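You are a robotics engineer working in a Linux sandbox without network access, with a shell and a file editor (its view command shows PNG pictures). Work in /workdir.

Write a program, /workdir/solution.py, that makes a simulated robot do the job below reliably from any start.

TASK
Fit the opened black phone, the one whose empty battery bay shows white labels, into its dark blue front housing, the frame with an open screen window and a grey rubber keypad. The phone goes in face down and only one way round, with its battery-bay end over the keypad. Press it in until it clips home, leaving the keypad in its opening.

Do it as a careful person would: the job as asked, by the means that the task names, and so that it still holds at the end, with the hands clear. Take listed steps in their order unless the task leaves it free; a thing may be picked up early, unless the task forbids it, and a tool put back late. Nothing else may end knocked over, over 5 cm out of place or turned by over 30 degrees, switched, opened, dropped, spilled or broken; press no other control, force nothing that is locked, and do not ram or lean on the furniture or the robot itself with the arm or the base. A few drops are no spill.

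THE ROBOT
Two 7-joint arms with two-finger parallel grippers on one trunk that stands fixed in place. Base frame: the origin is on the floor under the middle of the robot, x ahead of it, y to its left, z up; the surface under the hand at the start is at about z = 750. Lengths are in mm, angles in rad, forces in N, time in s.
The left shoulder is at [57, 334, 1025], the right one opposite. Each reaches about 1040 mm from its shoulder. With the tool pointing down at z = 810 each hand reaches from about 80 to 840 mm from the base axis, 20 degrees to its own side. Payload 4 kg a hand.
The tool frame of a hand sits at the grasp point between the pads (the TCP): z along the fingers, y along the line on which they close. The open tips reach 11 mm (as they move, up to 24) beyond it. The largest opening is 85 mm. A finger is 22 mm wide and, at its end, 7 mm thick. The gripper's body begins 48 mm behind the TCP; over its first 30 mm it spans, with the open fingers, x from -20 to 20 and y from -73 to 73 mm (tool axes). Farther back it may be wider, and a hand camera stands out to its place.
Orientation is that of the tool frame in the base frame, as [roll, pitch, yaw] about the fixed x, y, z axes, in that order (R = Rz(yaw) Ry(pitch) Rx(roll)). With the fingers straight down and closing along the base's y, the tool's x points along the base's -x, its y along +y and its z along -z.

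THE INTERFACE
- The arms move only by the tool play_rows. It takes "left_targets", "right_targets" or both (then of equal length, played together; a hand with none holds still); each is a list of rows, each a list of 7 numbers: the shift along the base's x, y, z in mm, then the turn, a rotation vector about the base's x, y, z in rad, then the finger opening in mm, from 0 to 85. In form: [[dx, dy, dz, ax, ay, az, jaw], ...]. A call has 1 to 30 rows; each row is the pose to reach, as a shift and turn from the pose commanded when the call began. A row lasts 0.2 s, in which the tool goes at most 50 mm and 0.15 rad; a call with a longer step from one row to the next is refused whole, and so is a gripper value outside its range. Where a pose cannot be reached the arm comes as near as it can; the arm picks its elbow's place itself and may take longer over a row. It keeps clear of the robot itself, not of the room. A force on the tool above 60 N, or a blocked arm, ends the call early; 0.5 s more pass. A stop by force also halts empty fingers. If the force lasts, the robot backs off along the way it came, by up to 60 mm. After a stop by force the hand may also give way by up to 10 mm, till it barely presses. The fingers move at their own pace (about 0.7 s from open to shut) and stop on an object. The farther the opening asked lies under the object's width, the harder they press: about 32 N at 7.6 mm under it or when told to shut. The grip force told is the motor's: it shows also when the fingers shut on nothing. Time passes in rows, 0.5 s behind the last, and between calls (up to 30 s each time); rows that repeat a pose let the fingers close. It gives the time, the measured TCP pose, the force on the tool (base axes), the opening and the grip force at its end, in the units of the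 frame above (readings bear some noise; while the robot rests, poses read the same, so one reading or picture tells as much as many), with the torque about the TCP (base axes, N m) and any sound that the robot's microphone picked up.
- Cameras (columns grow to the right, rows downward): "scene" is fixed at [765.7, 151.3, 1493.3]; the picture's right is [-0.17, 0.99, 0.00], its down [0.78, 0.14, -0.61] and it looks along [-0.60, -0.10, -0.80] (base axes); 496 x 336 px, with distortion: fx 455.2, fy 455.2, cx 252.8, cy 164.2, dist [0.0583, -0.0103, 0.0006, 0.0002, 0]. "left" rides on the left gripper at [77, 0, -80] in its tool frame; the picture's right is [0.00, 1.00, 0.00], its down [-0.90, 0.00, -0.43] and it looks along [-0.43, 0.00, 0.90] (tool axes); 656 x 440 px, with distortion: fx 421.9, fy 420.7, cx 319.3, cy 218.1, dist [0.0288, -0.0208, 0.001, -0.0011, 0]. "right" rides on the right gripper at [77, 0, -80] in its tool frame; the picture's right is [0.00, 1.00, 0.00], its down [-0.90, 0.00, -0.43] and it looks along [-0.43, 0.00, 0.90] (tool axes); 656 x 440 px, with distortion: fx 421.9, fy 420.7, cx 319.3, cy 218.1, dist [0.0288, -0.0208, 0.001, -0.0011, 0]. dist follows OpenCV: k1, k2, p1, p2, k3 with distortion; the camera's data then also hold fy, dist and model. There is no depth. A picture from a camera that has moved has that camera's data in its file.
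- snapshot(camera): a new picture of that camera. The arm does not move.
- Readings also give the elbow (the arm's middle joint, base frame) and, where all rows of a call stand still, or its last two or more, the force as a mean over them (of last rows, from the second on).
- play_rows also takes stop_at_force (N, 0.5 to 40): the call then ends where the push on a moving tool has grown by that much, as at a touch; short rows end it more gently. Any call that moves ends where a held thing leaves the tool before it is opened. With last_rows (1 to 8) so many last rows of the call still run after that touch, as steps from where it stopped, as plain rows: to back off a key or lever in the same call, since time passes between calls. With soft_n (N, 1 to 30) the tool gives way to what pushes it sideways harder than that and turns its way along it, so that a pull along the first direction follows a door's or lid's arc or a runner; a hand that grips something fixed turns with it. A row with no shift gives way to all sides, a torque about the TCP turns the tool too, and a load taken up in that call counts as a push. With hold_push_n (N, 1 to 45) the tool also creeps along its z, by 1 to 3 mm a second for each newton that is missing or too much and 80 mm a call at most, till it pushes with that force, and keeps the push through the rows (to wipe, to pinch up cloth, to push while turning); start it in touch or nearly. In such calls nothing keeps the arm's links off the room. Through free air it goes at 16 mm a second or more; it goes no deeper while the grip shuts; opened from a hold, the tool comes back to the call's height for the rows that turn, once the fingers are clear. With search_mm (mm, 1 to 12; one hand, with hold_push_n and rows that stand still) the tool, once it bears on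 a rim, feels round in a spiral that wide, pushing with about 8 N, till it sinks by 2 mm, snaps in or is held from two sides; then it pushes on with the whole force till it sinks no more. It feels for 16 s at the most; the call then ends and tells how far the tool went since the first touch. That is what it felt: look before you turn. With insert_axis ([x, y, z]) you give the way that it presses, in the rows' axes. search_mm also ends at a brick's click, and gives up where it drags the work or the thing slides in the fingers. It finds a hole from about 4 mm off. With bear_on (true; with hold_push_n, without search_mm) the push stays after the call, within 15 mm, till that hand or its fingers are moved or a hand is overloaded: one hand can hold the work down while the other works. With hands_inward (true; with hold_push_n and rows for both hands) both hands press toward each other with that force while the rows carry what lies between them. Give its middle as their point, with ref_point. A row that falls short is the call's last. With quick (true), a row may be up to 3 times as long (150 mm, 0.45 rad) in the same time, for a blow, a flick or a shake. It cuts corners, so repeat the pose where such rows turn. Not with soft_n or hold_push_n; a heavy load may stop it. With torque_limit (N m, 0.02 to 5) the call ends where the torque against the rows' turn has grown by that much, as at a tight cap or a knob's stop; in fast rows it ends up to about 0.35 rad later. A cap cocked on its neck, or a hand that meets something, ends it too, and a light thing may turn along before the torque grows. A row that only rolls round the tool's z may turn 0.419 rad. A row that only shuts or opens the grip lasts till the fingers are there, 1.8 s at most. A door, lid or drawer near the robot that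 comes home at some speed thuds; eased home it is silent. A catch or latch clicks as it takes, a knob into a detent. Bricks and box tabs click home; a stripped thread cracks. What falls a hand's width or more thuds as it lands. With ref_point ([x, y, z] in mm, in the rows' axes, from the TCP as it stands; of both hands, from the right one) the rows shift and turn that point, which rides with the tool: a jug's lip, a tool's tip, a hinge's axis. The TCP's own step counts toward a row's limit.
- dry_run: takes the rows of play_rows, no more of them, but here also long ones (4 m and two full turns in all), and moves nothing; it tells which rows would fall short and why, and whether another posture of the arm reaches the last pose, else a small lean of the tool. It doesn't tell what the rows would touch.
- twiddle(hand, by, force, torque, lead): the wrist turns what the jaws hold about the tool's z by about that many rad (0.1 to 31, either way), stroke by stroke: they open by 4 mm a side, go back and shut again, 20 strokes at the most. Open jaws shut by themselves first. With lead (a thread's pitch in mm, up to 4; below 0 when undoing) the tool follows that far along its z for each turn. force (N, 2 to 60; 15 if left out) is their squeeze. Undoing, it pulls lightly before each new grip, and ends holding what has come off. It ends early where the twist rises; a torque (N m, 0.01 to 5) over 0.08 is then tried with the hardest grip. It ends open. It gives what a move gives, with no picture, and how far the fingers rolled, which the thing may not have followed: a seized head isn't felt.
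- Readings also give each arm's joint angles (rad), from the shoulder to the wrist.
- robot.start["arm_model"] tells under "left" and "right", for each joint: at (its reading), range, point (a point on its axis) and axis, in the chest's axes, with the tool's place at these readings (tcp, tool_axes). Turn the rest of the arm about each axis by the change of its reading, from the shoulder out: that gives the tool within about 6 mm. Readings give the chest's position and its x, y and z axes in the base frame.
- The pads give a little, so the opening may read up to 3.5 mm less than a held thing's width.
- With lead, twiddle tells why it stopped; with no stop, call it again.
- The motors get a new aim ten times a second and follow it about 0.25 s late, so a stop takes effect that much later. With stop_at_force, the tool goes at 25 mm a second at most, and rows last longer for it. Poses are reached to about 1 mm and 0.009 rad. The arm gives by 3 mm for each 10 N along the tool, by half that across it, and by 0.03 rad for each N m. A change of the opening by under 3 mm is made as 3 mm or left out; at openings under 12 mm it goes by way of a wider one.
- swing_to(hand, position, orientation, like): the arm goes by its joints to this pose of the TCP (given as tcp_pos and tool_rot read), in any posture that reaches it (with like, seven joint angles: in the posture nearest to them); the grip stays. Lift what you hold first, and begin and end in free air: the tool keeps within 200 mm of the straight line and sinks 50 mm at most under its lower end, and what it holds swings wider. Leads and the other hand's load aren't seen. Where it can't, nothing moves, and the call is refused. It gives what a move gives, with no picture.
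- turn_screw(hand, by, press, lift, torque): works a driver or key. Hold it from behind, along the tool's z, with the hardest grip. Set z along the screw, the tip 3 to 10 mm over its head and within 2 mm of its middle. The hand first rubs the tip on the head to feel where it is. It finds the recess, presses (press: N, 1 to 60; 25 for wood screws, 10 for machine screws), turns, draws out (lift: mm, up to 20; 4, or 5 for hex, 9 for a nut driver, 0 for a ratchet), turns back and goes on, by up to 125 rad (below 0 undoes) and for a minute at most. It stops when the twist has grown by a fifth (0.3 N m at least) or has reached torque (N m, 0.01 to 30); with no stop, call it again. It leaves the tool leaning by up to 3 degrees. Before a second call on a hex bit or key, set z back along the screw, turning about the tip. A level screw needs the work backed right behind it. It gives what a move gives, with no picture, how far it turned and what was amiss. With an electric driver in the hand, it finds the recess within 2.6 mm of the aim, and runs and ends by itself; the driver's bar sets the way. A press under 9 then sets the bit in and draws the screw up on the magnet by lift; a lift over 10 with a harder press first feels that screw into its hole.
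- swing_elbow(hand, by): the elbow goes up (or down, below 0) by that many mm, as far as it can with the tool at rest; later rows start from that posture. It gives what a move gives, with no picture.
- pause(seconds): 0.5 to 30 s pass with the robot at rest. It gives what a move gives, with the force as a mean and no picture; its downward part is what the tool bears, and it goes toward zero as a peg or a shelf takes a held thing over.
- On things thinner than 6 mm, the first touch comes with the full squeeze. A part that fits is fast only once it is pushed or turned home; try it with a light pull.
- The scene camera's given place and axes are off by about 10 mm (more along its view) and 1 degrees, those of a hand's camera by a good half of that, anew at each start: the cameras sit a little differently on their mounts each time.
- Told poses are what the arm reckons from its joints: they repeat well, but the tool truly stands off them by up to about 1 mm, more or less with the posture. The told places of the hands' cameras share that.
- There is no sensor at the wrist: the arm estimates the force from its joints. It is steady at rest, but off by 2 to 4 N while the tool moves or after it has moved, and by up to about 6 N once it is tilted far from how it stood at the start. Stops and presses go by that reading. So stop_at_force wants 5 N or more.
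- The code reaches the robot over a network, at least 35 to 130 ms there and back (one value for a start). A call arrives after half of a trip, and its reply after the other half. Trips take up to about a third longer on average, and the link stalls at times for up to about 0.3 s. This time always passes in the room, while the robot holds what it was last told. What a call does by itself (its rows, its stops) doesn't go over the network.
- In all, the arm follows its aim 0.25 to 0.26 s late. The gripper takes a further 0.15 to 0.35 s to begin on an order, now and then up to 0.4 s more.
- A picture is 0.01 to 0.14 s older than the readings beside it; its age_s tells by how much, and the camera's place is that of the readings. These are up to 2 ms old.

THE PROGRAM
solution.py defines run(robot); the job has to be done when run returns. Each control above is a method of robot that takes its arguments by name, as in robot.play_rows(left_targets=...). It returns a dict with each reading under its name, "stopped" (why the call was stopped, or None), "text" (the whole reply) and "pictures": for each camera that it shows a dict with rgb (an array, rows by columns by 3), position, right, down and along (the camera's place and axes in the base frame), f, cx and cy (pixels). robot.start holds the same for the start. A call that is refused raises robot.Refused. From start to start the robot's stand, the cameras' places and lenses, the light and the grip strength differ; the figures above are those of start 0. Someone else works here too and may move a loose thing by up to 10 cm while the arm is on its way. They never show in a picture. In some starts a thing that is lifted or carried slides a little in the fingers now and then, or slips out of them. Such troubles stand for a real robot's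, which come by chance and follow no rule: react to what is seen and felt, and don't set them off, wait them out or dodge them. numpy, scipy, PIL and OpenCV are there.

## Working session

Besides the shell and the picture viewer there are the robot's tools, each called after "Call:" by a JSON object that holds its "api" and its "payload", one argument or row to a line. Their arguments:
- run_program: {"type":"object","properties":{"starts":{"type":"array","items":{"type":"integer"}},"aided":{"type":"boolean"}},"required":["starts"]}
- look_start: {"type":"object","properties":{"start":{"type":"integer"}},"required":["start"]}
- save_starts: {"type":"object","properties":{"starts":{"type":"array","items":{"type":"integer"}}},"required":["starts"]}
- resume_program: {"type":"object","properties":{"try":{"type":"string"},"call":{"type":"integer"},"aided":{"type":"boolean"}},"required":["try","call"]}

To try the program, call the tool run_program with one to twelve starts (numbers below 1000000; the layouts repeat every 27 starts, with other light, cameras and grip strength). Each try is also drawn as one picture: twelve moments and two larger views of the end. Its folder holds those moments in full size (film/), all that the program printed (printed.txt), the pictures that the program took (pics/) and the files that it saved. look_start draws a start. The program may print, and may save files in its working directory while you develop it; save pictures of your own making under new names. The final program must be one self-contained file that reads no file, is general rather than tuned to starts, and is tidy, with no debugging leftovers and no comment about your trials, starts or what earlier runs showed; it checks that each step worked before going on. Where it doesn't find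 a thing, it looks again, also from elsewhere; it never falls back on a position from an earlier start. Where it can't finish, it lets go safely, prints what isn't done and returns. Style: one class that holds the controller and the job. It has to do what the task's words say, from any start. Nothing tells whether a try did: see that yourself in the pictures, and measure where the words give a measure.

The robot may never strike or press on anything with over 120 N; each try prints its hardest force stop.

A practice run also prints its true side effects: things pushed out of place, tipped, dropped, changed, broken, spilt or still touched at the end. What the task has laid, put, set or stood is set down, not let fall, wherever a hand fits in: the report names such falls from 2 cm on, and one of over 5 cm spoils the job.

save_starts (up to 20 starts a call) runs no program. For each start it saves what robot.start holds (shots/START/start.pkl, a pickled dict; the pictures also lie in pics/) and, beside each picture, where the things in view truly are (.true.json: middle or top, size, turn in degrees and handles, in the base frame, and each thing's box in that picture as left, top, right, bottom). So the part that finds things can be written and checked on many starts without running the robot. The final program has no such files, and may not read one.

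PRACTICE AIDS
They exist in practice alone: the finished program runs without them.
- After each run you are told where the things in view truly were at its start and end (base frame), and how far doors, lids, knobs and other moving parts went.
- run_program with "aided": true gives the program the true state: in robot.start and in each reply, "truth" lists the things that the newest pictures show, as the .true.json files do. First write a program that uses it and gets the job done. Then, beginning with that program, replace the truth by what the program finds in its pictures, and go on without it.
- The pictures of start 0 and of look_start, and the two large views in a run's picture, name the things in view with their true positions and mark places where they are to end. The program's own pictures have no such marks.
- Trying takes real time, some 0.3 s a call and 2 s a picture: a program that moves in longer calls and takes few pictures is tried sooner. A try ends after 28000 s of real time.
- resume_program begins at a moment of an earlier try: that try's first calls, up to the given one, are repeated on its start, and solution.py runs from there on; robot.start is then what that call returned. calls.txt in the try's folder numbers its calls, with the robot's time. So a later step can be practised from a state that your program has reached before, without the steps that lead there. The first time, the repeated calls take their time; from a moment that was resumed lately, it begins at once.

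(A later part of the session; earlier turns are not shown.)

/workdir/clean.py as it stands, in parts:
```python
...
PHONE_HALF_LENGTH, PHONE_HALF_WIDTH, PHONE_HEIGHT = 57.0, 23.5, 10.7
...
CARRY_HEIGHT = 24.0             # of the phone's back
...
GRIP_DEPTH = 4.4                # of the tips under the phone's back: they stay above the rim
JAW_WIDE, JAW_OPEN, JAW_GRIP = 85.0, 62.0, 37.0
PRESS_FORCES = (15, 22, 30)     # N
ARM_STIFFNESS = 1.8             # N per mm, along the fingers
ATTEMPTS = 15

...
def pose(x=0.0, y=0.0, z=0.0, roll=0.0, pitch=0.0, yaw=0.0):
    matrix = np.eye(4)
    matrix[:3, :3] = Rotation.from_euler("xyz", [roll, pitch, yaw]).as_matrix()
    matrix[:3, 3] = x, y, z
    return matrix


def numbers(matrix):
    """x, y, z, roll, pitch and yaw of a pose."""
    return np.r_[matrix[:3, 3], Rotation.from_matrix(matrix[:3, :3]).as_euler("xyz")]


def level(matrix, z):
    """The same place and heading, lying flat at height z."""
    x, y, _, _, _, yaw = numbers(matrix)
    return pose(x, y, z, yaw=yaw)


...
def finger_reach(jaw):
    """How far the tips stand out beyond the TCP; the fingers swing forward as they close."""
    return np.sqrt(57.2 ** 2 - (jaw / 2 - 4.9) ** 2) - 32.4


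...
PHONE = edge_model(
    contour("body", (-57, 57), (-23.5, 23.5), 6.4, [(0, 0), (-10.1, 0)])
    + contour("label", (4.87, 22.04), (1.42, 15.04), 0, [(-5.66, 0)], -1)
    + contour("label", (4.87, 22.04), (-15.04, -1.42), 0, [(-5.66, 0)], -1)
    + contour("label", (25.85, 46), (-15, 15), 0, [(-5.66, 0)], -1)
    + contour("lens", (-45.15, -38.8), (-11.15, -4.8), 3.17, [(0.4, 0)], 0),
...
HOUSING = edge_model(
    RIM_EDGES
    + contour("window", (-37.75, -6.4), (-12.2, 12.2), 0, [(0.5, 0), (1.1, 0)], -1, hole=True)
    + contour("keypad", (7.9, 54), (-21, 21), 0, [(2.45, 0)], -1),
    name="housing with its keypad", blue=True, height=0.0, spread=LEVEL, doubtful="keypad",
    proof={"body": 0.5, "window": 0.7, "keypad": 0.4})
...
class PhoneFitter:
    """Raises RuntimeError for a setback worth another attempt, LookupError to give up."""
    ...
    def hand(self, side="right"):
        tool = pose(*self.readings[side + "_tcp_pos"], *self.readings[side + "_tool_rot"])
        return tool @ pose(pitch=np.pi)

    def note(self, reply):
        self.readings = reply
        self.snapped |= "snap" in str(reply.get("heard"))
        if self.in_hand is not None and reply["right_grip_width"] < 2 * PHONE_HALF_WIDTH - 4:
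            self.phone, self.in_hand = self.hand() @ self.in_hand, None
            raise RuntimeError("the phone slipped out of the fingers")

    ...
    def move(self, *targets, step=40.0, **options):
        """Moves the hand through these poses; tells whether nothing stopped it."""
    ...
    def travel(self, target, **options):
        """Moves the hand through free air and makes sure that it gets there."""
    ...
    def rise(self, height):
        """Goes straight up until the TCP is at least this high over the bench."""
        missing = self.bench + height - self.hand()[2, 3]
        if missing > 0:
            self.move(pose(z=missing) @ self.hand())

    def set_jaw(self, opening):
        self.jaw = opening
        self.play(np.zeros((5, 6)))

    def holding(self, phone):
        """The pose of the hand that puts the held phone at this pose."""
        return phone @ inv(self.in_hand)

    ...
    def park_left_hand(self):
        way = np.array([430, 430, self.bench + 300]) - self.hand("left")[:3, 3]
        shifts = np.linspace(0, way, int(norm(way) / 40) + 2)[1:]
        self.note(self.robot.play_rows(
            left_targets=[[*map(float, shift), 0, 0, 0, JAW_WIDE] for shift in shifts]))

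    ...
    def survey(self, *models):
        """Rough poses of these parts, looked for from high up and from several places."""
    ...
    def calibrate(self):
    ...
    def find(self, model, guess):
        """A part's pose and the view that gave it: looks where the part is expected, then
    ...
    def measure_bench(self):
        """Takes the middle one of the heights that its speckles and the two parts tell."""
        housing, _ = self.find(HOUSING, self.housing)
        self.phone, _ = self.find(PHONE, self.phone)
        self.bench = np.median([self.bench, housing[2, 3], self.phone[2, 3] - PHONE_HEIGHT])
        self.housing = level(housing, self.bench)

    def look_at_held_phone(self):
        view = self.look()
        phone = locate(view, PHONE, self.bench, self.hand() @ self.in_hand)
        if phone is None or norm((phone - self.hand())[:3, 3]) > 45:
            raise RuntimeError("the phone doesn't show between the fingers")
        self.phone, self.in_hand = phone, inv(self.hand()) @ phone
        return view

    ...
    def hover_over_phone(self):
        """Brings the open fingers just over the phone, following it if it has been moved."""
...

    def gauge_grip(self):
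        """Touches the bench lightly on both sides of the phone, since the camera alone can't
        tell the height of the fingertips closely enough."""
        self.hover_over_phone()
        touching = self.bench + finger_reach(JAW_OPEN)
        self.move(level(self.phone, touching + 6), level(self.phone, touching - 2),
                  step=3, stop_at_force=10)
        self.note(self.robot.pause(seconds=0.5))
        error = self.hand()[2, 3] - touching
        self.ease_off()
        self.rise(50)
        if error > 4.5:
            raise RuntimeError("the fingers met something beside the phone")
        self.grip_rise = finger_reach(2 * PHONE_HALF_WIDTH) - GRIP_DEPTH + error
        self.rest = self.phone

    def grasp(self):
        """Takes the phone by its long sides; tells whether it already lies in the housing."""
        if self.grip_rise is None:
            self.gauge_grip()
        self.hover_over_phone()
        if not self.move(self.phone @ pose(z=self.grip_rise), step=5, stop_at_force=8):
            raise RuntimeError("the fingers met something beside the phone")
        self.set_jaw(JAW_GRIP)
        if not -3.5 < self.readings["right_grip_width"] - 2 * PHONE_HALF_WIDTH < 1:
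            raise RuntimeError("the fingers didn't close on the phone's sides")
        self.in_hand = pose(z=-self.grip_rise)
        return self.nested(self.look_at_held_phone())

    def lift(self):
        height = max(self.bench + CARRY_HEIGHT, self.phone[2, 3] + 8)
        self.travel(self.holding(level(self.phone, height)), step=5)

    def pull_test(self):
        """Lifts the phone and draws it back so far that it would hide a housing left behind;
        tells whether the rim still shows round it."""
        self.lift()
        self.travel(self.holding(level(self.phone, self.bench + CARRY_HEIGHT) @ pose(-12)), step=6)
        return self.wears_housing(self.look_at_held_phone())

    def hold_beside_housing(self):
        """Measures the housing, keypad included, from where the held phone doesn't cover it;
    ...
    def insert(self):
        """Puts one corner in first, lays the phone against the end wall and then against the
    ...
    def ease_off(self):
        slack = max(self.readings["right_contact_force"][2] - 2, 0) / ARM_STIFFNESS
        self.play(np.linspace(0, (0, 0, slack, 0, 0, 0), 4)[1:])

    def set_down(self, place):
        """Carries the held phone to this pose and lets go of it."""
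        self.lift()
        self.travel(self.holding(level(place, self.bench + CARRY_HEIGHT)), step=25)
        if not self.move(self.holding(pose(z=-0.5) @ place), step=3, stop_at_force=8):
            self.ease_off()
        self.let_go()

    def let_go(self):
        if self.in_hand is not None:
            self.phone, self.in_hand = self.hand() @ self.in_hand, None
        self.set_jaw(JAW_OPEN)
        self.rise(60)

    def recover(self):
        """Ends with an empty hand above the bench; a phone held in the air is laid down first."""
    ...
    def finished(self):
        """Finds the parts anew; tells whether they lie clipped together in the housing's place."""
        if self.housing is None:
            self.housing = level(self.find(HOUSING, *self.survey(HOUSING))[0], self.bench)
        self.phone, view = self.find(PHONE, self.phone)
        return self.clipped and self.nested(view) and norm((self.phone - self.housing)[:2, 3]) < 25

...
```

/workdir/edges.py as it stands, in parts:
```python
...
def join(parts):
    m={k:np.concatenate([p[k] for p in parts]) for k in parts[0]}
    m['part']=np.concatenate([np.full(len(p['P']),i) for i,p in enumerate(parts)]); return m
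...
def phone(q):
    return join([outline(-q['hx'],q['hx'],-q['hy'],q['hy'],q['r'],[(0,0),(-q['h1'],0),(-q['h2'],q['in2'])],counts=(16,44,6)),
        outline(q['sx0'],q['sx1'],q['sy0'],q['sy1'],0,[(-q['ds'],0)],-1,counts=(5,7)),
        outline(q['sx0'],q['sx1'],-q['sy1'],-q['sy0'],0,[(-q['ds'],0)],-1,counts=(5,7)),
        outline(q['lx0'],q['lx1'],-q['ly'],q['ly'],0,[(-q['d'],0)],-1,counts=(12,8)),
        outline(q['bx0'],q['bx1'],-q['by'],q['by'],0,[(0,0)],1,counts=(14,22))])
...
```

Call:
{"api": "run_program", "payload": {
  "starts": [102,108,109,110,111,112]
}}

```text
start 102: the program ran to its end; ended at 74 s after 68 calls; force stops 0; side effects: none; picture: runs/014_start102/film.png
truly, at the start (base frame, mm): phone front housing middle [410.0, 40.0, 754.0], turned 90.0 degrees; hot air station plug middle [510.0, 250.0, 783.0], turned 90.0 degrees; hot air heat knob middle [469.0, -352.0, 808.0], turned to -0.0 degrees (shut -120.0, open 120.0); hot air station middle [545.0, -366.0, 817.0], turned -90.0 degrees; hot air handpiece middle [584.0, -288.0, 795.0], turned -180.0 degrees; hot air switch middle [474.0, -395.0, 807.0], turned to 12.0 degrees (shut 12.0, open -12.0); grey phone battery middle [545.0, 100.0, 753.0], turned 172.0 degrees; charging hub plug middle [510.0, 347.0, 783.0], turned 90.0 degrees; cream socket adaptor middle [739.0, 133.0, 841.0], turned 80.0 degrees; yellow screwdriver middle [513.0, -128.0, 756.0], turned 87.0 degrees; red screwdriver middle [536.0, -138.0, 756.0], turned 98.0 degrees; blue phone battery middle [605.0, 75.0, 753.0], turned -160.0 degrees; hot air cradle middle [593.0, -288.0, 780.0], turned 90.0 degrees; hot air station flex middle [513.0, 18.0, 757.0]; rubber keypad middle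 [441.0, 40.0, 751.0], turned 90.0 degrees; steel power unit middle [730.0, 211.0, 786.0], turned 107.0 degrees
truly, at the end (base frame, mm): phone front housing middle [410.0, 40.0, 754.0], turned 90.0 degrees; opened keypad phone middle [410.0, 40.0, 759.0], turned 90.0 degrees; rubber keypad middle [441.0, 40.0, 751.0], turned 90.0 degrees; hot air station flex middle [513.0, 18.0, 757.0]; parts tray middle [550.0, -5.0, 759.0], turned 92.0 degrees; grey phone battery middle [545.0, 100.0, 753.0], turned 172.0 degrees; blue phone battery middle [605.0, 75.0, 753.0], turned -160.0 degrees; hot air station plug middle [510.0, 250.0, 783.0], turned 90.0 degrees; yellow screwdriver middle [513.0, -128.0, 756.0], turned 87.0 degrees; black phone charger middle [510.0, 444.0, 792.0], turned 90.0 degrees; red screwdriver middle [536.0, -138.0, 756.0], turned 98.0 degrees; charging hub plug middle [510.0, 347.0, 783.0], turned 90.0 degrees; soldering station plug middle [510.0, 541.0, 783.0], turned 90.0 degrees; board brush middle [625.0, -120.0, 758.0], turned 94.0 degrees; green flux lid middle [698.0, -22.0, 771.0], turned -100.0 degrees; flux jar middle [698.0, -22.0, 762.0], turned -100.0 degrees
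truly, parts that move: hot air heat knob turns from -120 (shut) to 120 (open) degrees: -0 at the start, -0 to -0 on the way, -0 at the end; hot air switch turns from 12 (shut) to -12 (open) degrees: 12 at the start, 12 to 12 on the way, 12 at the end
31 finished False -0.6 -139.8 10.5 -1.2 0.0 0.0 
39 gauge_grip None bench 748.21 top 10.59 rise 18.78 tcp 777.58 
57 insert True -0.6 1.4 13.6 -0.2 -0.2 0.2 snap=False
   t=60 heard=snap, click stopped=None z=779.8 w=46.6
61 press None  snap=True
64 pull_test True G 0.1 -0.3 -18.9 0.1 0.2 -0.4 
73 finished True 0.0 0.7 13.9 0.0 0.1 -0.2 
The phone is clipped into its housing.

start 108: the program ran to its end; ended at 73 s after 68 calls; force stops 0; side effects: none; picture: runs/014_start108/film.png
truly, at the start (base frame, mm): phone front housing middle [410.0, 140.0, 754.0], turned 90.0 degrees; hot air station middle [545.0, -266.0, 817.0], turned -90.0 degrees; hot air heat knob middle [469.0, -252.0, 808.0], turned to -0.0 degrees (shut -120.0, open 120.0); hot air handpiece middle [584.0, -188.0, 795.0], turned -180.0 degrees; hot air station plug middle [510.0, 350.0, 783.0], turned 90.0 degrees; hot air switch middle [474.0, -295.0, 807.0], turned to 12.0 degrees (shut 12.0, open -12.0); charging hub plug middle [510.0, 447.0, 783.0], turned 90.0 degrees; hot air cradle middle [593.0, -188.0, 780.0], turned 90.0 degrees; red screwdriver middle [536.0, -38.0, 756.0], turned 98.0 degrees; yellow screwdriver middle [513.0, -28.0, 756.0], turned 87.0 degrees; black phone charger middle [510.0, 544.0, 792.0], turned 90.0 degrees; board brush middle [625.0, -20.0, 758.0], turned 94.0 degrees; opened keypad phone middle [410.0, 0.0, 756.0], turned 90.0 degrees; loudspeaker module middle [705.0, -105.0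, 752.0], turned 140.0 degrees; grey phone battery middle [545.0, 200.0, 753.0], turned 172.0 degrees; cracked phone shell middle [702.0, -65.0, 753.0], turned 91.0 degrees
truly, at the end (base frame, mm): phone front housing middle [410.0, 141.0, 754.0], turned 90.0 degrees; opened keypad phone middle [411.0, 141.0, 759.0], turned 90.0 degrees; rubber keypad middle [441.0, 140.0, 751.0], turned 90.0 degrees; hot air station flex middle [513.0, 118.0, 757.0]; parts tray middle [550.0, 95.0, 759.0], turned 92.0 degrees; grey phone battery middle [545.0, 200.0, 753.0], turned 172.0 degrees; blue phone battery middle [605.0, 175.0, 753.0], turned -160.0 degrees; hot air station plug middle [510.0, 350.0, 783.0], turned 90.0 degrees; yellow screwdriver middle [513.0, -28.0, 756.0], turned 87.0 degrees; charging hub plug middle [510.0, 447.0, 783.0], turned 90.0 degrees; red screwdriver middle [536.0, -38.0, 756.0], turned 98.0 degrees; black phone charger middle [510.0, 544.0, 792.0], turned 90.0 degrees; board brush middle [625.0, -20.0, 758.0], turned 94.0 degrees; green flux lid middle [698.0, 78.0, 771.0], turned -100.0 degrees; flux jar middle [698.0, 78.0, 762.0], turned -100.0 degrees; cream socket adaptor middle [739.0, 233.0, 841.0], turned 80.0 degrees
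truly, parts that move: hot air heat knob turns from -120 (shut) to 120 (open) degrees: -0 at the start, -0 to -0 on the way, -0 at the end; hot air switch turns from 12 (shut) to -12 (open) degrees: 12 at the start, 12 to 12 on the way, 12 at the end
30 finished False -0.5 -139.8 10.3 -1.3 -0.1 -0.1 
39 gauge_grip None bench 748.40 top 10.44 rise 18.40 tcp 777.23 
57 insert True -0.8 1.5 14.0 0.3 -0.0 0.1 snap=False
   t=59 heard=snap, click stopped=None z=779.4 w=46.4
60 press None  snap=True
64 pull_test True G -0.4 -0.3 -17.9 0.5 -0.0 -0.0 
72 finished True 0.6 0.7 13.0 -0.1 -0.4 -0.0 
The phone is clipped into its housing.

start 109: the program ran to its end; ended at 108 s after 100 calls; force stops 0; side effects: none; picture: runs/014_start109/film.png
truly, at the start (base frame, mm): phone front housing middle [410.0, 40.0, 754.0], turned 90.0 degrees; hot air station plug middle [510.0, 250.0, 783.0], turned 90.0 degrees; grey phone battery middle [545.0, 100.0, 753.0], turned 172.0 degrees; blue phone battery middle [605.0, 75.0, 753.0], turned -160.0 degrees; hot air station flex middle [513.0, 18.0, 757.0]; rubber keypad middle [441.0, 40.0, 751.0], turned 90.0 degrees; cream socket adaptor middle [739.0, 133.0, 841.0], turned 80.0 degrees; parts tray middle [550.0, -5.0, 759.0], turned 92.0 degrees; hot air heat knob middle [469.0, -352.0, 808.0], turned to -0.0 degrees (shut -120.0, open 120.0); hot air station middle [545.0, -366.0, 817.0], turned -90.0 degrees; hot air handpiece middle [584.0, -288.0, 795.0], turned -180.0 degrees; charging hub plug middle [510.0, 347.0, 783.0], turned 90.0 degrees; yellow screwdriver middle [513.0, -128.0, 756.0], turned 87.0 degrees; red screwdriver middle [536.0, -138.0, 756.0], turned 98.0 degrees; hot air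 switch middle [474.0, -395.0, 807.0], turned to 12.0 degrees (shut 12.0, open -12.0); steel power unit middle [730.0, 212.0, 786.0], turned 107.0 degrees
truly, at the end (base frame, mm): phone front housing middle [410.0, 40.0, 754.0], turned 90.0 degrees; opened keypad phone middle [410.0, 40.0, 759.0], turned 90.0 degrees; rubber keypad middle [441.0, 40.0, 751.0], turned 90.0 degrees; hot air station flex middle [514.0, 18.0, 757.0]; parts tray middle [550.0, -5.0, 759.0], turned 92.0 degrees; grey phone battery middle [545.0, 100.0, 753.0], turned 172.0 degrees; blue phone battery middle [605.0, 75.0, 753.0], turned -160.0 degrees; hot air station plug middle [510.0, 250.0, 783.0], turned 90.0 degrees; yellow screwdriver middle [513.0, -128.0, 756.0], turned 87.0 degrees; red screwdriver middle [536.0, -138.0, 756.0], turned 98.0 degrees; charging hub plug middle [510.0, 347.0, 783.0], turned 90.0 degrees; board brush middle [625.0, -120.0, 758.0], turned 94.0 degrees; cream socket adaptor middle [739.0, 133.0, 841.0], turned 80.0 degrees; board shield middle [695.0, -130.0, 752.0], turned 93.0 degrees; steel power unit middle [730.0, 212.0, 786.0], turned 107.0 degrees; cracked phone shell middle [702.0, -165.0, 753.0], turned 91.0 degrees
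truly, parts that move: hot air heat knob turns from -120 (shut) to 120 (open) degrees: -0 at the start, -0 to -0 on the way, -0 at the end; hot air switch turns from 12 (shut) to -12 (open) degrees: 12 at the start, 12 to 12 on the way, 12 at the end
33 finished False -0.5 -139.7 10.8 -1.1 -0.0 -0.0 
41 gauge_grip None bench 749.53 top 10.92 rise 17.37 tcp 777.81 
   t=51 heard=None stopped=stopped in row 3 (right hand): the held thing left the tool; the comma z=790.3 w=37.2
Trying again: the phone slipped out of the fingers.
55 finished False -1.9 -62.6 11.0 -1.2 0.1 -0.7 
   t=67 heard=None stopped=stopped in row 3 (right hand): the held thing left the tool; the comma z=791.4 w=37.2
Trying again: the phone slipped out of the fingers.
72 finished False 1.6 -5.8 17.6 -0.1 -0.2 -0.2 
91 insert True -1.6 2.0 13.8 -0.2 0.4 0.0 snap=False
   t=93 heard=snap stopped=None z=780.1 w=46.8
94 press None  snap=True
98 pull_test True G -0.4 0.2 -16.9 -0.2 0.1 -0.4 
106 finished True 0.0 0.1 13.7 0.1 -0.1 0.1 
The phone is clipped into its housing.

start 110: the program ran to its end; ended at 200 s after 177 calls; force stops 0; side effects: none; picture: runs/014_start110/film.png
truly, at the start (base frame, mm): phone front housing middle [410.0, 90.0, 754.0], turned 90.0 degrees; hot air station middle [545.0, -316.0, 817.0], turned -90.0 degrees; hot air heat knob middle [469.0, -302.0, 808.0], turned to -0.0 degrees (shut -120.0, open 120.0); hot air switch middle [474.0, -345.0, 807.0], turned to 12.0 degrees (shut 12.0, open -12.0); hot air handpiece middle [584.0, -238.0, 795.0], turned -180.0 degrees; hot air station plug middle [510.0, 300.0, 783.0], turned 90.0 degrees; hot air cradle middle [593.0, -238.0, 780.0], turned 90.0 degrees; grey phone battery middle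 [545.0, 150.0, 753.0], turned 172.0 degrees; red screwdriver middle [536.0, -88.0, 756.0], turned 98.0 degrees; yellow screwdriver middle [513.0, -78.0, 756.0], turned 87.0 degrees; cream socket adaptor middle [739.0, 183.0, 841.0], turned 80.0 degrees; charging hub plug middle [510.0, 397.0, 783.0], turned 90.0 degrees; hot air station flex middle [513.0, 68.0, 757.0]; blue phone battery middle [605.0, 125.0, 753.0], turned -160.0 degrees; rubber keypad middle [441.0, 90.0, 751.0], turned 90.0 degrees; parts tray middle [550.0, 45.0, 759.0], turned 92.0 degrees
truly, at the end (base frame, mm): phone front housing middle [411.0, 98.0, 754.0], turned 91.0 degrees; opened keypad phone middle [411.0, 98.0, 759.0], turned 91.0 degrees; rubber keypad middle [442.0, 97.0, 751.0], turned 92.0 degrees; hot air station flex middle [514.0, 68.0, 757.0]; grey phone battery middle [545.0, 150.0, 753.0], turned 172.0 degrees; parts tray middle [550.0, 45.0, 759.0], turned 92.0 degrees; blue phone battery middle [605.0, 125.0, 753.0], turned -160.0 degrees; hot air station plug middle [510.0, 300.0, 783.0], turned 90.0 degrees; yellow screwdriver middle [513.0, -78.0, 756.0], turned 87.0 degrees; black phone charger middle [510.0, 494.0, 792.0], turned 90.0 degrees; charging hub plug middle [510.0, 397.0, 783.0], turned 90.0 degrees; red screwdriver middle [536.0, -88.0, 756.0], turned 98.0 degrees; board brush middle [625.0, -70.0, 758.0], turned 94.0 degrees; green flux lid middle [698.0, 28.0, 771.0], turned -100.0 degrees; flux jar middle [698.0, 28.0, 762.0], turned -100.0 degrees; cream socket adaptor middle [739.0, 183.0, 841.0], turned 80.0 degrees
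truly, parts that move: hot air heat knob turns from -120 (shut) to 120 (open) degrees: -0 at the start, -0 to -0 on the way, -0 at the end; hot air switch turns from 12 (shut) to -12 (open) degrees: 12 at the start, 12 to 12 on the way, 12 at the end
34 finished False -0.7 -139.7 11.2 -1.0 0.0 -0.0 
44 gauge_grip None bench 750.16 top 11.05 rise 17.03 tcp 778.24 
   t=54 heard=None stopped=stopped in row 3 (right hand): the held thing left the tool; the comma z=791.3 w=37.2
Trying again: the phone slipped out of the fingers.
60 finished False 0.2 -76.1 11.1 -1.1 -0.1 0.4 
   t=73 heard=None stopped=stopped in row 3 (right hand): the held thing left the tool; the comma z=791.9 w=37.2
Trying again: the phone slipped out of the fingers.
78 finished False 0.5 -0.6 16.2 -7.4 -1.0 0.9 
   t=94 heard=None stopped=stopped in row 8 (right hand): the held thing left the tool; the comma z=788.6 w=37.2
Trying again: the phone slipped out of the fingers.
99 finished False 1.0 9.1 14.7 0.1 -3.1 1.1 
   t=110 heard=None stopped=stopped in row 3 (right hand): the held thing left the tool; the comma z=791.0 w=37.2
Trying again: the phone slipped out of the fingers.
114 finished False -0.4 -51.9 11.0 -1.1 -0.1 -0.8 
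   t=125 heard=None stopped=stopped in row 3 (right hand): the held thing left the tool; the comma z=790.9 w=37.2
Trying again: the phone slipped out of the fingers.
130 finished False -0.8 -51.0 11.2 -1.1 0.0 0.5 
Trying again: the phone slipped out of the fingers.
147 finished False -0.4 -62.4 11.1 -1.1 0.0 2.0 
   t=156 heard=None stopped=stopped in row 3 (right hand): the held thing left the tool; the comma z=791.2 w=37.2
Trying again: the phone slipped out of the fingers.
163 finished False -1.0 -60.4 11.2 -1.0 0.0 1.5 
182 insert True -1.4 1.6 13.7 -0.5 -0.1 0.2 snap=False
   t=185 heard=snap stopped=None z=780.9 w=46.3
186 press None  snap=True
190 pull_test True G 0.3 -0.8 -16.9 -0.1 0.2 0.2 
198 finished True 0.5 0.4 14.1 0.0 0.0 0.1 
The phone is clipped into its housing.

start 111: the program ran to its end; ended at 73 s after 68 calls; force stops 0; side effects: none; picture: runs/014_start111/film.png
truly, at the start (base frame, mm): phone front housing middle [410.0, 140.0, 754.0], turned 90.0 degrees; hot air handpiece middle [584.0, -188.0, 795.0], turned -180.0 degrees; hot air station plug middle [510.0, 350.0, 783.0], turned 90.0 degrees; hot air station middle [545.0, -266.0, 817.0], turned -90.0 degrees; red screwdriver middle [536.0, -38.0, 756.0], turned 98.0 degrees; charging hub plug middle [510.0, 447.0, 783.0], turned 90.0 degrees; hot air heat knob middle [469.0, -252.0, 808.0], turned to -0.0 degrees (shut -120.0, open 120.0); yellow screwdriver middle [513.0, -28.0, 756.0], turned 87.0 degrees; hot air cradle middle [593.0, -188.0, 780.0], turned 90.0 degrees; board brush middle [625.0, -20.0, 758.0], turned 94.0 degrees; hot air switch middle [474.0, -295.0, 807.0], turned to 12.0 degrees (shut 12.0, open -12.0); black phone charger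 middle [510.0, 544.0, 792.0], turned 90.0 degrees; opened keypad phone middle [410.0, 0.0, 756.0], turned 90.0 degrees; loudspeaker module middle [705.0, -105.0, 752.0], turned 140.0 degrees; cracked phone shell middle [702.0, -65.0, 753.0], turned 91.0 degrees; board shield middle [695.0, -30.0, 752.0], turned 93.0 degrees
truly, at the end (base frame, mm): phone front housing middle [410.0, 139.0, 754.0], turned 90.0 degrees; opened keypad phone middle [410.0, 139.0, 759.0], turned 90.0 degrees; rubber keypad middle [441.0, 139.0, 751.0], turned 90.0 degrees; hot air station flex middle [513.0, 118.0, 757.0]; parts tray middle [550.0, 95.0, 759.0], turned 92.0 degrees; grey phone battery middle [545.0, 200.0, 753.0], turned 172.0 degrees; blue phone battery middle [605.0, 175.0, 753.0], turned -160.0 degrees; yellow screwdriver middle [513.0, -28.0, 756.0], turned 87.0 degrees; hot air station plug middle [510.0, 350.0, 783.0], turned 90.0 degrees; charging hub plug middle [510.0, 447.0, 783.0], turned 90.0 degrees; red screwdriver middle [536.0, -38.0, 756.0], turned 98.0 degrees; black phone charger middle [510.0, 544.0, 792.0], turned 90.0 degrees; board brush middle [625.0, -20.0, 758.0], turned 94.0 degrees; green flux lid middle [698.0, 78.0, 771.0], turned -100.0 degrees; flux jar middle [698.0, 78.0, 762.0], turned -100.0 degrees; soldering station plug middle [510.0, 641.0, 783.0], turned 90.0 degrees
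truly, parts that move: hot air heat knob turns from -120 (shut) to 120 (open) degrees: -0 at the start, -0 to -0 on the way, -0 at the end; hot air switch turns from 12 (shut) to -12 (open) degrees: 12 at the start, 12 to 12 on the way, 12 at the end
31 finished False -0.6 -139.8 10.5 -1.1 0.1 -0.0 
39 gauge_grip None bench 747.81 top 10.51 rise 18.78 tcp 777.10 
58 insert True -1.2 1.5 13.6 0.2 -0.1 -0.1 snap=False
   t=60 heard=snap, click stopped=None z=779.4 w=46.4
61 press None  snap=True
64 pull_test True G -0.2 -0.2 -18.8 0.5 0.1 -0.0 
72 finished True -0.1 -0.6 13.8 -0.3 0.3 0.4 
The phone is clipped into its housing.

start 112: the program ran to its end; ended at 75 s after 67 calls; force stops 0; side effects: none; picture: runs/014_start112/film.png
truly, at the start (base frame, mm): phone front housing middle [410.0, 40.0, 754.0], turned 90.0 degrees; hot air station middle [545.0, -366.0, 817.0], turned -90.0 degrees; hot air handpiece middle [584.0, -288.0, 795.0], turned -180.0 degrees; hot air heat knob middle [469.0, -352.0, 808.0], turned to -0.0 degrees (shut -120.0, open 120.0); hot air station plug middle [510.0, 250.0, 783.0], turned 90.0 degrees; hot air switch middle [474.0, -395.0, 807.0], turned to 12.0 degrees (shut 12.0, open -12.0); hot air cradle middle [593.0, -288.0, 780.0], turned 90.0 degrees; red screwdriver middle [536.0, -138.0, 756.0], turned 98.0 degrees; yellow screwdriver middle [513.0, -128.0, 756.0], turned 87.0 degrees; charging hub plug middle [510.0, 347.0, 783.0], turned 90.0 degrees; board brush middle [625.0, -120.0, 758.0], turned 94.0 degrees; loudspeaker module middle [705.0, -205.0, 752.0], turned 140.0 degrees; grey phone battery middle [545.0, 100.0, 753.0], turned 172.0 degrees; cracked phone shell middle [702.0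, -165.0, 753.0], turned 91.0 degrees; board shield middle [695.0, -130.0, 752.0], turned 93.0 degrees; cream socket adaptor middle [739.0, 133.0, 841.0], turned 80.0 degrees
truly, at the end (base frame, mm): phone front housing middle [410.0, 40.0, 754.0], turned 90.0 degrees; opened keypad phone middle [410.0, 40.0, 759.0], turned 90.0 degrees; rubber keypad middle [441.0, 40.0, 751.0], turned 90.0 degrees; hot air station flex middle [513.0, 18.0, 757.0]; parts tray middle [550.0, -5.0, 759.0], turned 92.0 degrees; grey phone battery middle [545.0, 100.0, 753.0], turned 172.0 degrees; blue phone battery middle [605.0, 75.0, 753.0], turned -160.0 degrees; hot air station plug middle [510.0, 250.0, 783.0], turned 90.0 degrees; yellow screwdriver middle [513.0, -128.0, 756.0], turned 87.0 degrees; black phone charger middle [510.0, 444.0, 792.0], turned 90.0 degrees; red screwdriver middle [536.0, -138.0, 756.0], turned 98.0 degrees; charging hub plug middle [510.0, 347.0, 783.0], turned 90.0 degrees; board brush middle [625.0, -120.0, 758.0], turned 94.0 degrees; green flux lid middle [698.0, -22.0, 771.0], turned -100.0 degrees; flux jar middle [698.0, -22.0, 762.0], turned -100.0 degrees; cream socket adaptor middle [739.0, 133.0, 841.0], turned 80.0 degrees
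truly, parts that move: hot air heat knob turns from -120 (shut) to 120 (open) degrees: -0 at the start, -0 to -0 on the way, -0 at the end; hot air switch turns from 12 (shut) to -12 (open) degrees: 12 at the start, 12 to 12 on the way, 12 at the end
32 finished False 0.8 -140.1 10.7 -1.3 0.0 -0.0 
   t=38 heard=None stopped=stopped in row 12 (right hand): the force on the tool changed by as mu z=768.8 w=62.4
41 gauge_grip None bench 748.43 top 10.63 rise 18.96 tcp 778.03 
59 insert True -1.2 2.1 14.4 -0.2 0.3 -0.3 snap=False
   t=62 heard=snap, click stopped=None z=779.7 w=46.9
63 press None  snap=True
66 pull_test True G -0.5 -0.2 -18.1 0.5 -0.3 -0.1 
74 finished True 0.0 0.3 13.7 -0.2 0.1 0.1 
The phone is clipped into its housing.
```

```bash
cd /workdir; cat > exp1.py <<'E'

def _six(T):
    n = numbers(T); n[3:] *= 57.3
    return " ".join("%.1f" % v for v in n)
def run(robot):
    f = PhoneFitter(robot)
    f.park_left_hand(); f.phone, f.housing = f.survey(PHONE, HOUSING); f.calibrate(); f.measure_bench(); f.gauge_grip()
    base = f.grip_rise; rest = f.rest
    for k in range(10):
        extra = 5.0 * (k % 2 == 0)
        f.grip_rise = base - extra
        log = []
        try:
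            f.phone, _ = f.find(PHONE, f.phone)
            f.grasp(); g0 = f.in_hand
            f.lift(); f.look_at_held_phone(); log.append(_six(inv(g0) @ f.in_hand))
            for dy in (50, 0):
                f.travel(f.holding(level(rest, f.bench + CARRY_HEIGHT) @ pose(0, dy)), step=25)
                f.look_at_held_phone(); log.append(_six(inv(g0) @ f.in_hand))
            f.set_down(rest)
        except RuntimeError as e:
            log.append(str(e)[:20]); f.let_go()
        print("deep" if extra else "shal", " | ".join(log))
E
cat clean.py exp1.py > solution.py; python -c "import solution"
```

```text
(no output)
```

Call:
{"api": "run_program", "payload": {
  "starts": [110,109]
}}

```text
start 110: the program ran to its end; ended at 245 s after 234 calls; force stops 0; side effects: none; picture: runs/015_start110/film.png
truly, at the start (base frame, mm): phone front housing middle [410.0, 90.0, 754.0], turned 90.0 degrees; hot air station middle [545.0, -316.0, 817.0], turned -90.0 degrees; hot air heat knob middle [469.0, -302.0, 808.0], turned to -0.0 degrees (shut -120.0, open 120.0); hot air switch middle [474.0, -345.0, 807.0], turned to 12.0 degrees (shut 12.0, open -12.0); hot air handpiece middle [584.0, -238.0, 795.0], turned -180.0 degrees; hot air station plug middle [510.0, 300.0, 783.0], turned 90.0 degrees; hot air cradle middle [593.0, -238.0, 780.0], turned 90.0 degrees; grey phone battery middle [545.0, 150.0, 753.0], turned 172.0 degrees; red screwdriver middle [536.0, -88.0, 756.0], turned 98.0 degrees; yellow screwdriver middle [513.0, -78.0, 756.0], turned 87.0 degrees; cream socket adaptor middle [739.0, 183.0, 841.0], turned 80.0 degrees; charging hub plug middle [510.0, 397.0, 783.0], turned 90.0 degrees; hot air station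 flex middle [513.0, 68.0, 757.0]; blue phone battery middle [605.0, 125.0, 753.0], turned -160.0 degrees; rubber keypad middle [441.0, 90.0, 751.0], turned 90.0 degrees; parts tray middle [550.0, 45.0, 759.0], turned 92.0 degrees
truly, at the end (base frame, mm): phone front housing middle [410.0, 90.0, 754.0], turned 90.0 degrees; opened keypad phone middle [411.0, -50.0, 756.0], turned 89.0 degrees; yellow screwdriver middle [513.0, -78.0, 756.0], turned 87.0 degrees; red screwdriver middle [536.0, -88.0, 756.0], turned 98.0 degrees; rubber keypad middle [441.0, 90.0, 751.0], turned 90.0 degrees; hot air station flex middle [513.0, 68.0, 757.0]; parts tray middle [550.0, 45.0, 759.0], turned 92.0 degrees; board brush middle [625.0, -70.0, 758.0], turned 94.0 degrees; grey phone battery middle [545.0, 150.0, 753.0], turned 172.0 degrees; hot air heat knob middle [469.0, -302.0, 808.0], turned to -0.0 degrees (shut -120.0, open 120.0); hot air handpiece middle [584.0, -238.0, 795.0], turned -180.0 degrees; hot air cradle middle [593.0, -238.0, 780.0], turned 90.0 degrees; blue phone battery middle [605.0, 125.0, 753.0], turned -160.0 degrees; black phone charger middle [510.0, 494.0, 792.0], turned 90.0 degrees; charging hub plug middle [510.0, 397.0, 783.0], turned 90.0 degrees; board shield middle [695.0, -80.0, 752.0], turned 93.0 degrees
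truly, parts that move: hot air heat knob turns from -120 (shut) to 120 (open) degrees: -0 at the start, -0 to -0 on the way, -0 at the end; hot air switch turns from 12 (shut) to -12 (open) degrees: 12 at the start, 12 to 12 on the way, 12 at the end
deep the phone slipped ou
shal the phone slipped ou
deep 0.3 0.1 -0.5 0.1 -0.1 0.0 | 0.2 0.3 -0.5 -0.0 -0.1 0.0 | 0.3 0.1 -0.2 -0.0 -0.0 -0.1
shal -0.2 -0.5 0.0 -0.0 0.1 -0.1 | -0.1 -0.1 -2.0 -0.3 -1.0 0.1 | -0.0 -0.4 -2.4 -0.3 -0.9 0.1
deep 0.1 -0.1 -0.1 -0.0 -0.0 0.1 | -0.1 -0.2 -0.3 -0.0 -0.1 0.1 | -0.1 -0.1 -0.1 -0.0 0.1 0.0
shal the phone slipped ou
deep 0.2 -0.1 -0.3 -0.0 -0.0 0.0 | 0.1 -0.1 -0.1 0.0 0.1 -0.0 | -0.2 -0.2 0.1 -0.0 -0.1 -0.0
shal -0.3 0.1 -0.2 -0.0 0.1 0.1 | -0.2 0.3 -0.0 0.0 0.0 0.1 | -0.4 0.1 -0.1 0.0 0.1 0.0
deep -0.2 0.0 -0.1 -0.1 0.1 -0.0 | -0.0 0.0 0.2 -0.0 0.1 -0.1 | -0.0 0.3 0.3 -0.0 0.0 -0.0
shal the phone slipped ou

start 109: the program ran to its end; ended at 254 s after 270 calls; force stops 0; side effects: none; picture: runs/015_start109/film.png
truly, at the start (base frame, mm): phone front housing middle [410.0, 40.0, 754.0], turned 90.0 degrees; hot air station plug middle [510.0, 250.0, 783.0], turned 90.0 degrees; grey phone battery middle [545.0, 100.0, 753.0], turned 172.0 degrees; blue phone battery middle [605.0, 75.0, 753.0], turned -160.0 degrees; hot air station flex middle [513.0, 18.0, 757.0]; rubber keypad middle [441.0, 40.0, 751.0], turned 90.0 degrees; cream socket adaptor middle [739.0, 133.0, 841.0], turned 80.0 degrees; parts tray middle [550.0, -5.0, 759.0], turned 92.0 degrees; hot air heat knob middle [469.0, -352.0, 808.0], turned to -0.0 degrees (shut -120.0, open 120.0); hot air station middle [545.0, -366.0, 817.0], turned -90.0 degrees; hot air handpiece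 middle [584.0, -288.0, 795.0], turned -180.0 degrees; charging hub plug middle [510.0, 347.0, 783.0], turned 90.0 degrees; yellow screwdriver middle [513.0, -128.0, 756.0], turned 87.0 degrees; red screwdriver middle [536.0, -138.0, 756.0], turned 98.0 degrees; hot air switch middle [474.0, -395.0, 807.0], turned to 12.0 degrees (shut 12.0, open -12.0); steel power unit middle [730.0, 212.0, 786.0], turned 107.0 degrees
truly, at the end (base frame, mm): phone front housing middle [410.0, 40.0, 754.0], turned 90.0 degrees; opened keypad phone middle [410.0, -100.0, 756.0], turned 90.0 degrees; yellow screwdriver middle [513.0, -128.0, 756.0], turned 87.0 degrees; red screwdriver middle [536.0, -138.0, 756.0], turned 98.0 degrees; rubber keypad middle [441.0, 40.0, 751.0], turned 90.0 degrees; hot air station flex middle [513.0, 18.0, 757.0]; parts tray middle [550.0, -5.0, 759.0], turned 92.0 degrees; board brush middle [625.0, -120.0, 758.0], turned 94.0 degrees; grey phone battery middle [545.0, 100.0, 753.0], turned 172.0 degrees; hot air handpiece middle [584.0, -288.0, 795.0], turned -180.0 degrees; hot air cradle middle [593.0, -288.0, 780.0], turned 90.0 degrees; blue phone battery middle [605.0, 75.0, 753.0], turned -160.0 degrees; charging hub plug middle [510.0, 347.0, 783.0], turned 90.0 degrees; board shield middle [695.0, -130.0, 752.0], turned 93.0 degrees; hot air station middle [545.0, -366.0, 817.0], turned -90.0 degrees; cracked phone shell middle [702.0, -165.0, 753.0], turned 91.0 degrees
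truly, parts that move: hot air heat knob turns from -120 (shut) to 120 (open) degrees: -0 at the start, -0 to -0 on the way, -0 at the end; hot air switch turns from 12 (shut) to -12 (open) degrees: 12 at the start, 12 to 12 on the way, 12 at the end
deep 0.1 0.0 -0.2 -0.1 -0.1 0.1 | 0.0 -0.1 0.1 -0.1 -0.0 0.1 | 0.3 0.1 0.2 0.0 -0.1 -0.0
shal 0.1 -0.2 -0.1 -0.0 -0.1 0.1 | -0.1 -0.2 -0.1 -0.1 -0.0 0.1 | the phone slipped ou
deep 0.2 -0.1 0.4 0.1 0.0 -0.0 | 0.1 -0.0 0.1 0.1 -0.0 -0.0 | 0.1 0.1 0.3 0.0 -0.1 0.0
shal -0.1 -0.2 -0.6 0.0 -0.1 -0.0 | 0.1 0.2 -0.3 0.0 0.0 -0.1 | -0.1 -0.3 -0.6 0.0 -0.1 -0.1
deep 0.2 -0.3 -0.1 -0.0 0.0 0.0 | -0.1 -0.2 0.1 -0.0 0.0 0.0 | -0.1 -0.0 -6.3 -0.1 -2.5 0.1
shal -0.0 0.2 0.2 -0.0 -0.0 0.0 | -0.2 0.1 0.1 -0.0 0.0 -0.0 | -0.2 -0.1 0.1 0.0 0.0 -0.0
deep -0.2 -0.3 0.1 -0.0 0.0 0.0 | -0.4 -0.4 -0.1 -0.1 0.0 0.0 | -0.1 -0.4 0.2 -0.1 0.1 -0.0
shal 0.3 0.1 -0.2 -0.1 0.0 0.0 | -0.1 0.2 -0.1 0.0 -0.0 -0.0 | 0.1 0.0 -0.0 -0.1 -0.1 0.0
deep 0.2 -0.0 -0.2 0.1 0.0 0.0 | -0.2 -0.1 0.0 0.0 -0.0 0.0 | 0.2 -0.5 -0.5 0.1 0.0 0.0
shal 0.1 0.2 0.1 0.0 -0.1 0.0 | -0.0 0.1 0.3 -0.0 0.0 0.0 | 0.1 0.0 0.4 -0.0 -0.1 0.0
```

```bash
cd /workdir; python - <<'E'
s=open('clean.py').read()
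old=s[s.index("    def gauge_grip(self):"):s.index("    def grasp(self):")]
new='''    def gauge_grip(self):
        """Touches the phone's back lightly, since the camera alone can't tell the height of
        the fingertips closely enough."""
        self.hover_over_phone()
        self.set_jaw(JAW_TOUCH)
        touching = self.phone @ pose(z=finger_reach(JAW_TOUCH))
        self.move(touching @ pose(z=5), touching @ pose(z=-3), step=3, stop_at_force=10)
        self.note(self.robot.pause(seconds=0.5))
        error = (inv(touching) @ self.hand())[2, 3]
        self.ease_off()
        self.rise(50)
        if error > 5:
            raise RuntimeError("the fingers met something above the phone")
        self.grip_rise = finger_reach(2 * PHONE_HALF_WIDTH) - GRIP_DEPTH + error
        self.rest = self.phone

'''
s=s.replace(old,new)
s=s.replace("JAW_WIDE, JAW_OPEN, JAW_GRIP = 85.0, 62.0, 37.0","JAW_WIDE, JAW_OPEN, JAW_GRIP, JAW_TOUCH = 85.0, 62.0, 37.0, 28.0")
s=s.replace("ATTEMPTS = 15","ATTEMPTS = 30")
open('clean.py','w').write(s)
E
cat > exp2.py <<'E'

def _six(T):
    n = numbers(T); n[3:] *= 57.3
    return " ".join("%.1f" % v for v in n)
def run(robot):
    f = PhoneFitter(robot)
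    f.park_left_hand(); f.phone, f.housing = f.survey(PHONE, HOUSING); f.calibrate(); f.measure_bench(); f.gauge_grip()
    print("gauge tcp %.2f" % (f.phone[2,3]+f.grip_rise))
    def pick():
        for _ in range(4):
            try:
                f.phone, _ = f.find(PHONE, f.phone); a = _six(inv(f.housing) @ f.phone); h0 = f.housing
                n = f.grasp(); w = f.readings["right_grip_width"]; f.lift(); ok = f.hold_beside_housing()
                print("  lay", a, "nested", n, "w %.1f" % w, "G", _six(f.in_hand), "H moved", ok, _six(inv(h0) @ f.housing)); return
            except RuntimeError as e:
                print("  ERR", e); f.recover()
                if f.housing is None: f.finished()
    pick()
    for x, y, yaw in ((0, -16, 0), (0, -27, 0), (0, -34, 0.1), (0, -44, 0), (-8, -3, 0.1), (0, -50.5, 0)):
        try:
            f.travel(f.holding(f.housing @ pose(x, y, CARRY_HEIGHT, yaw=yaw)), step=25); f.let_go()
        except RuntimeError as e:
            print("  slip"); f.recover()
        print("drop", x, y, yaw); pick()
    for k in range(2):
        try:
            print("insert", f.insert(), "snap", f.snapped, "unpressed pull test", f.pull_test(), f.hold_beside_housing())
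        except RuntimeError as e:
            print("  ERR", e); f.recover(); pick()
    f.recover()
E
cat clean.py exp2.py > solution.py; python -c "import solution"
```

```text
(no output)
```

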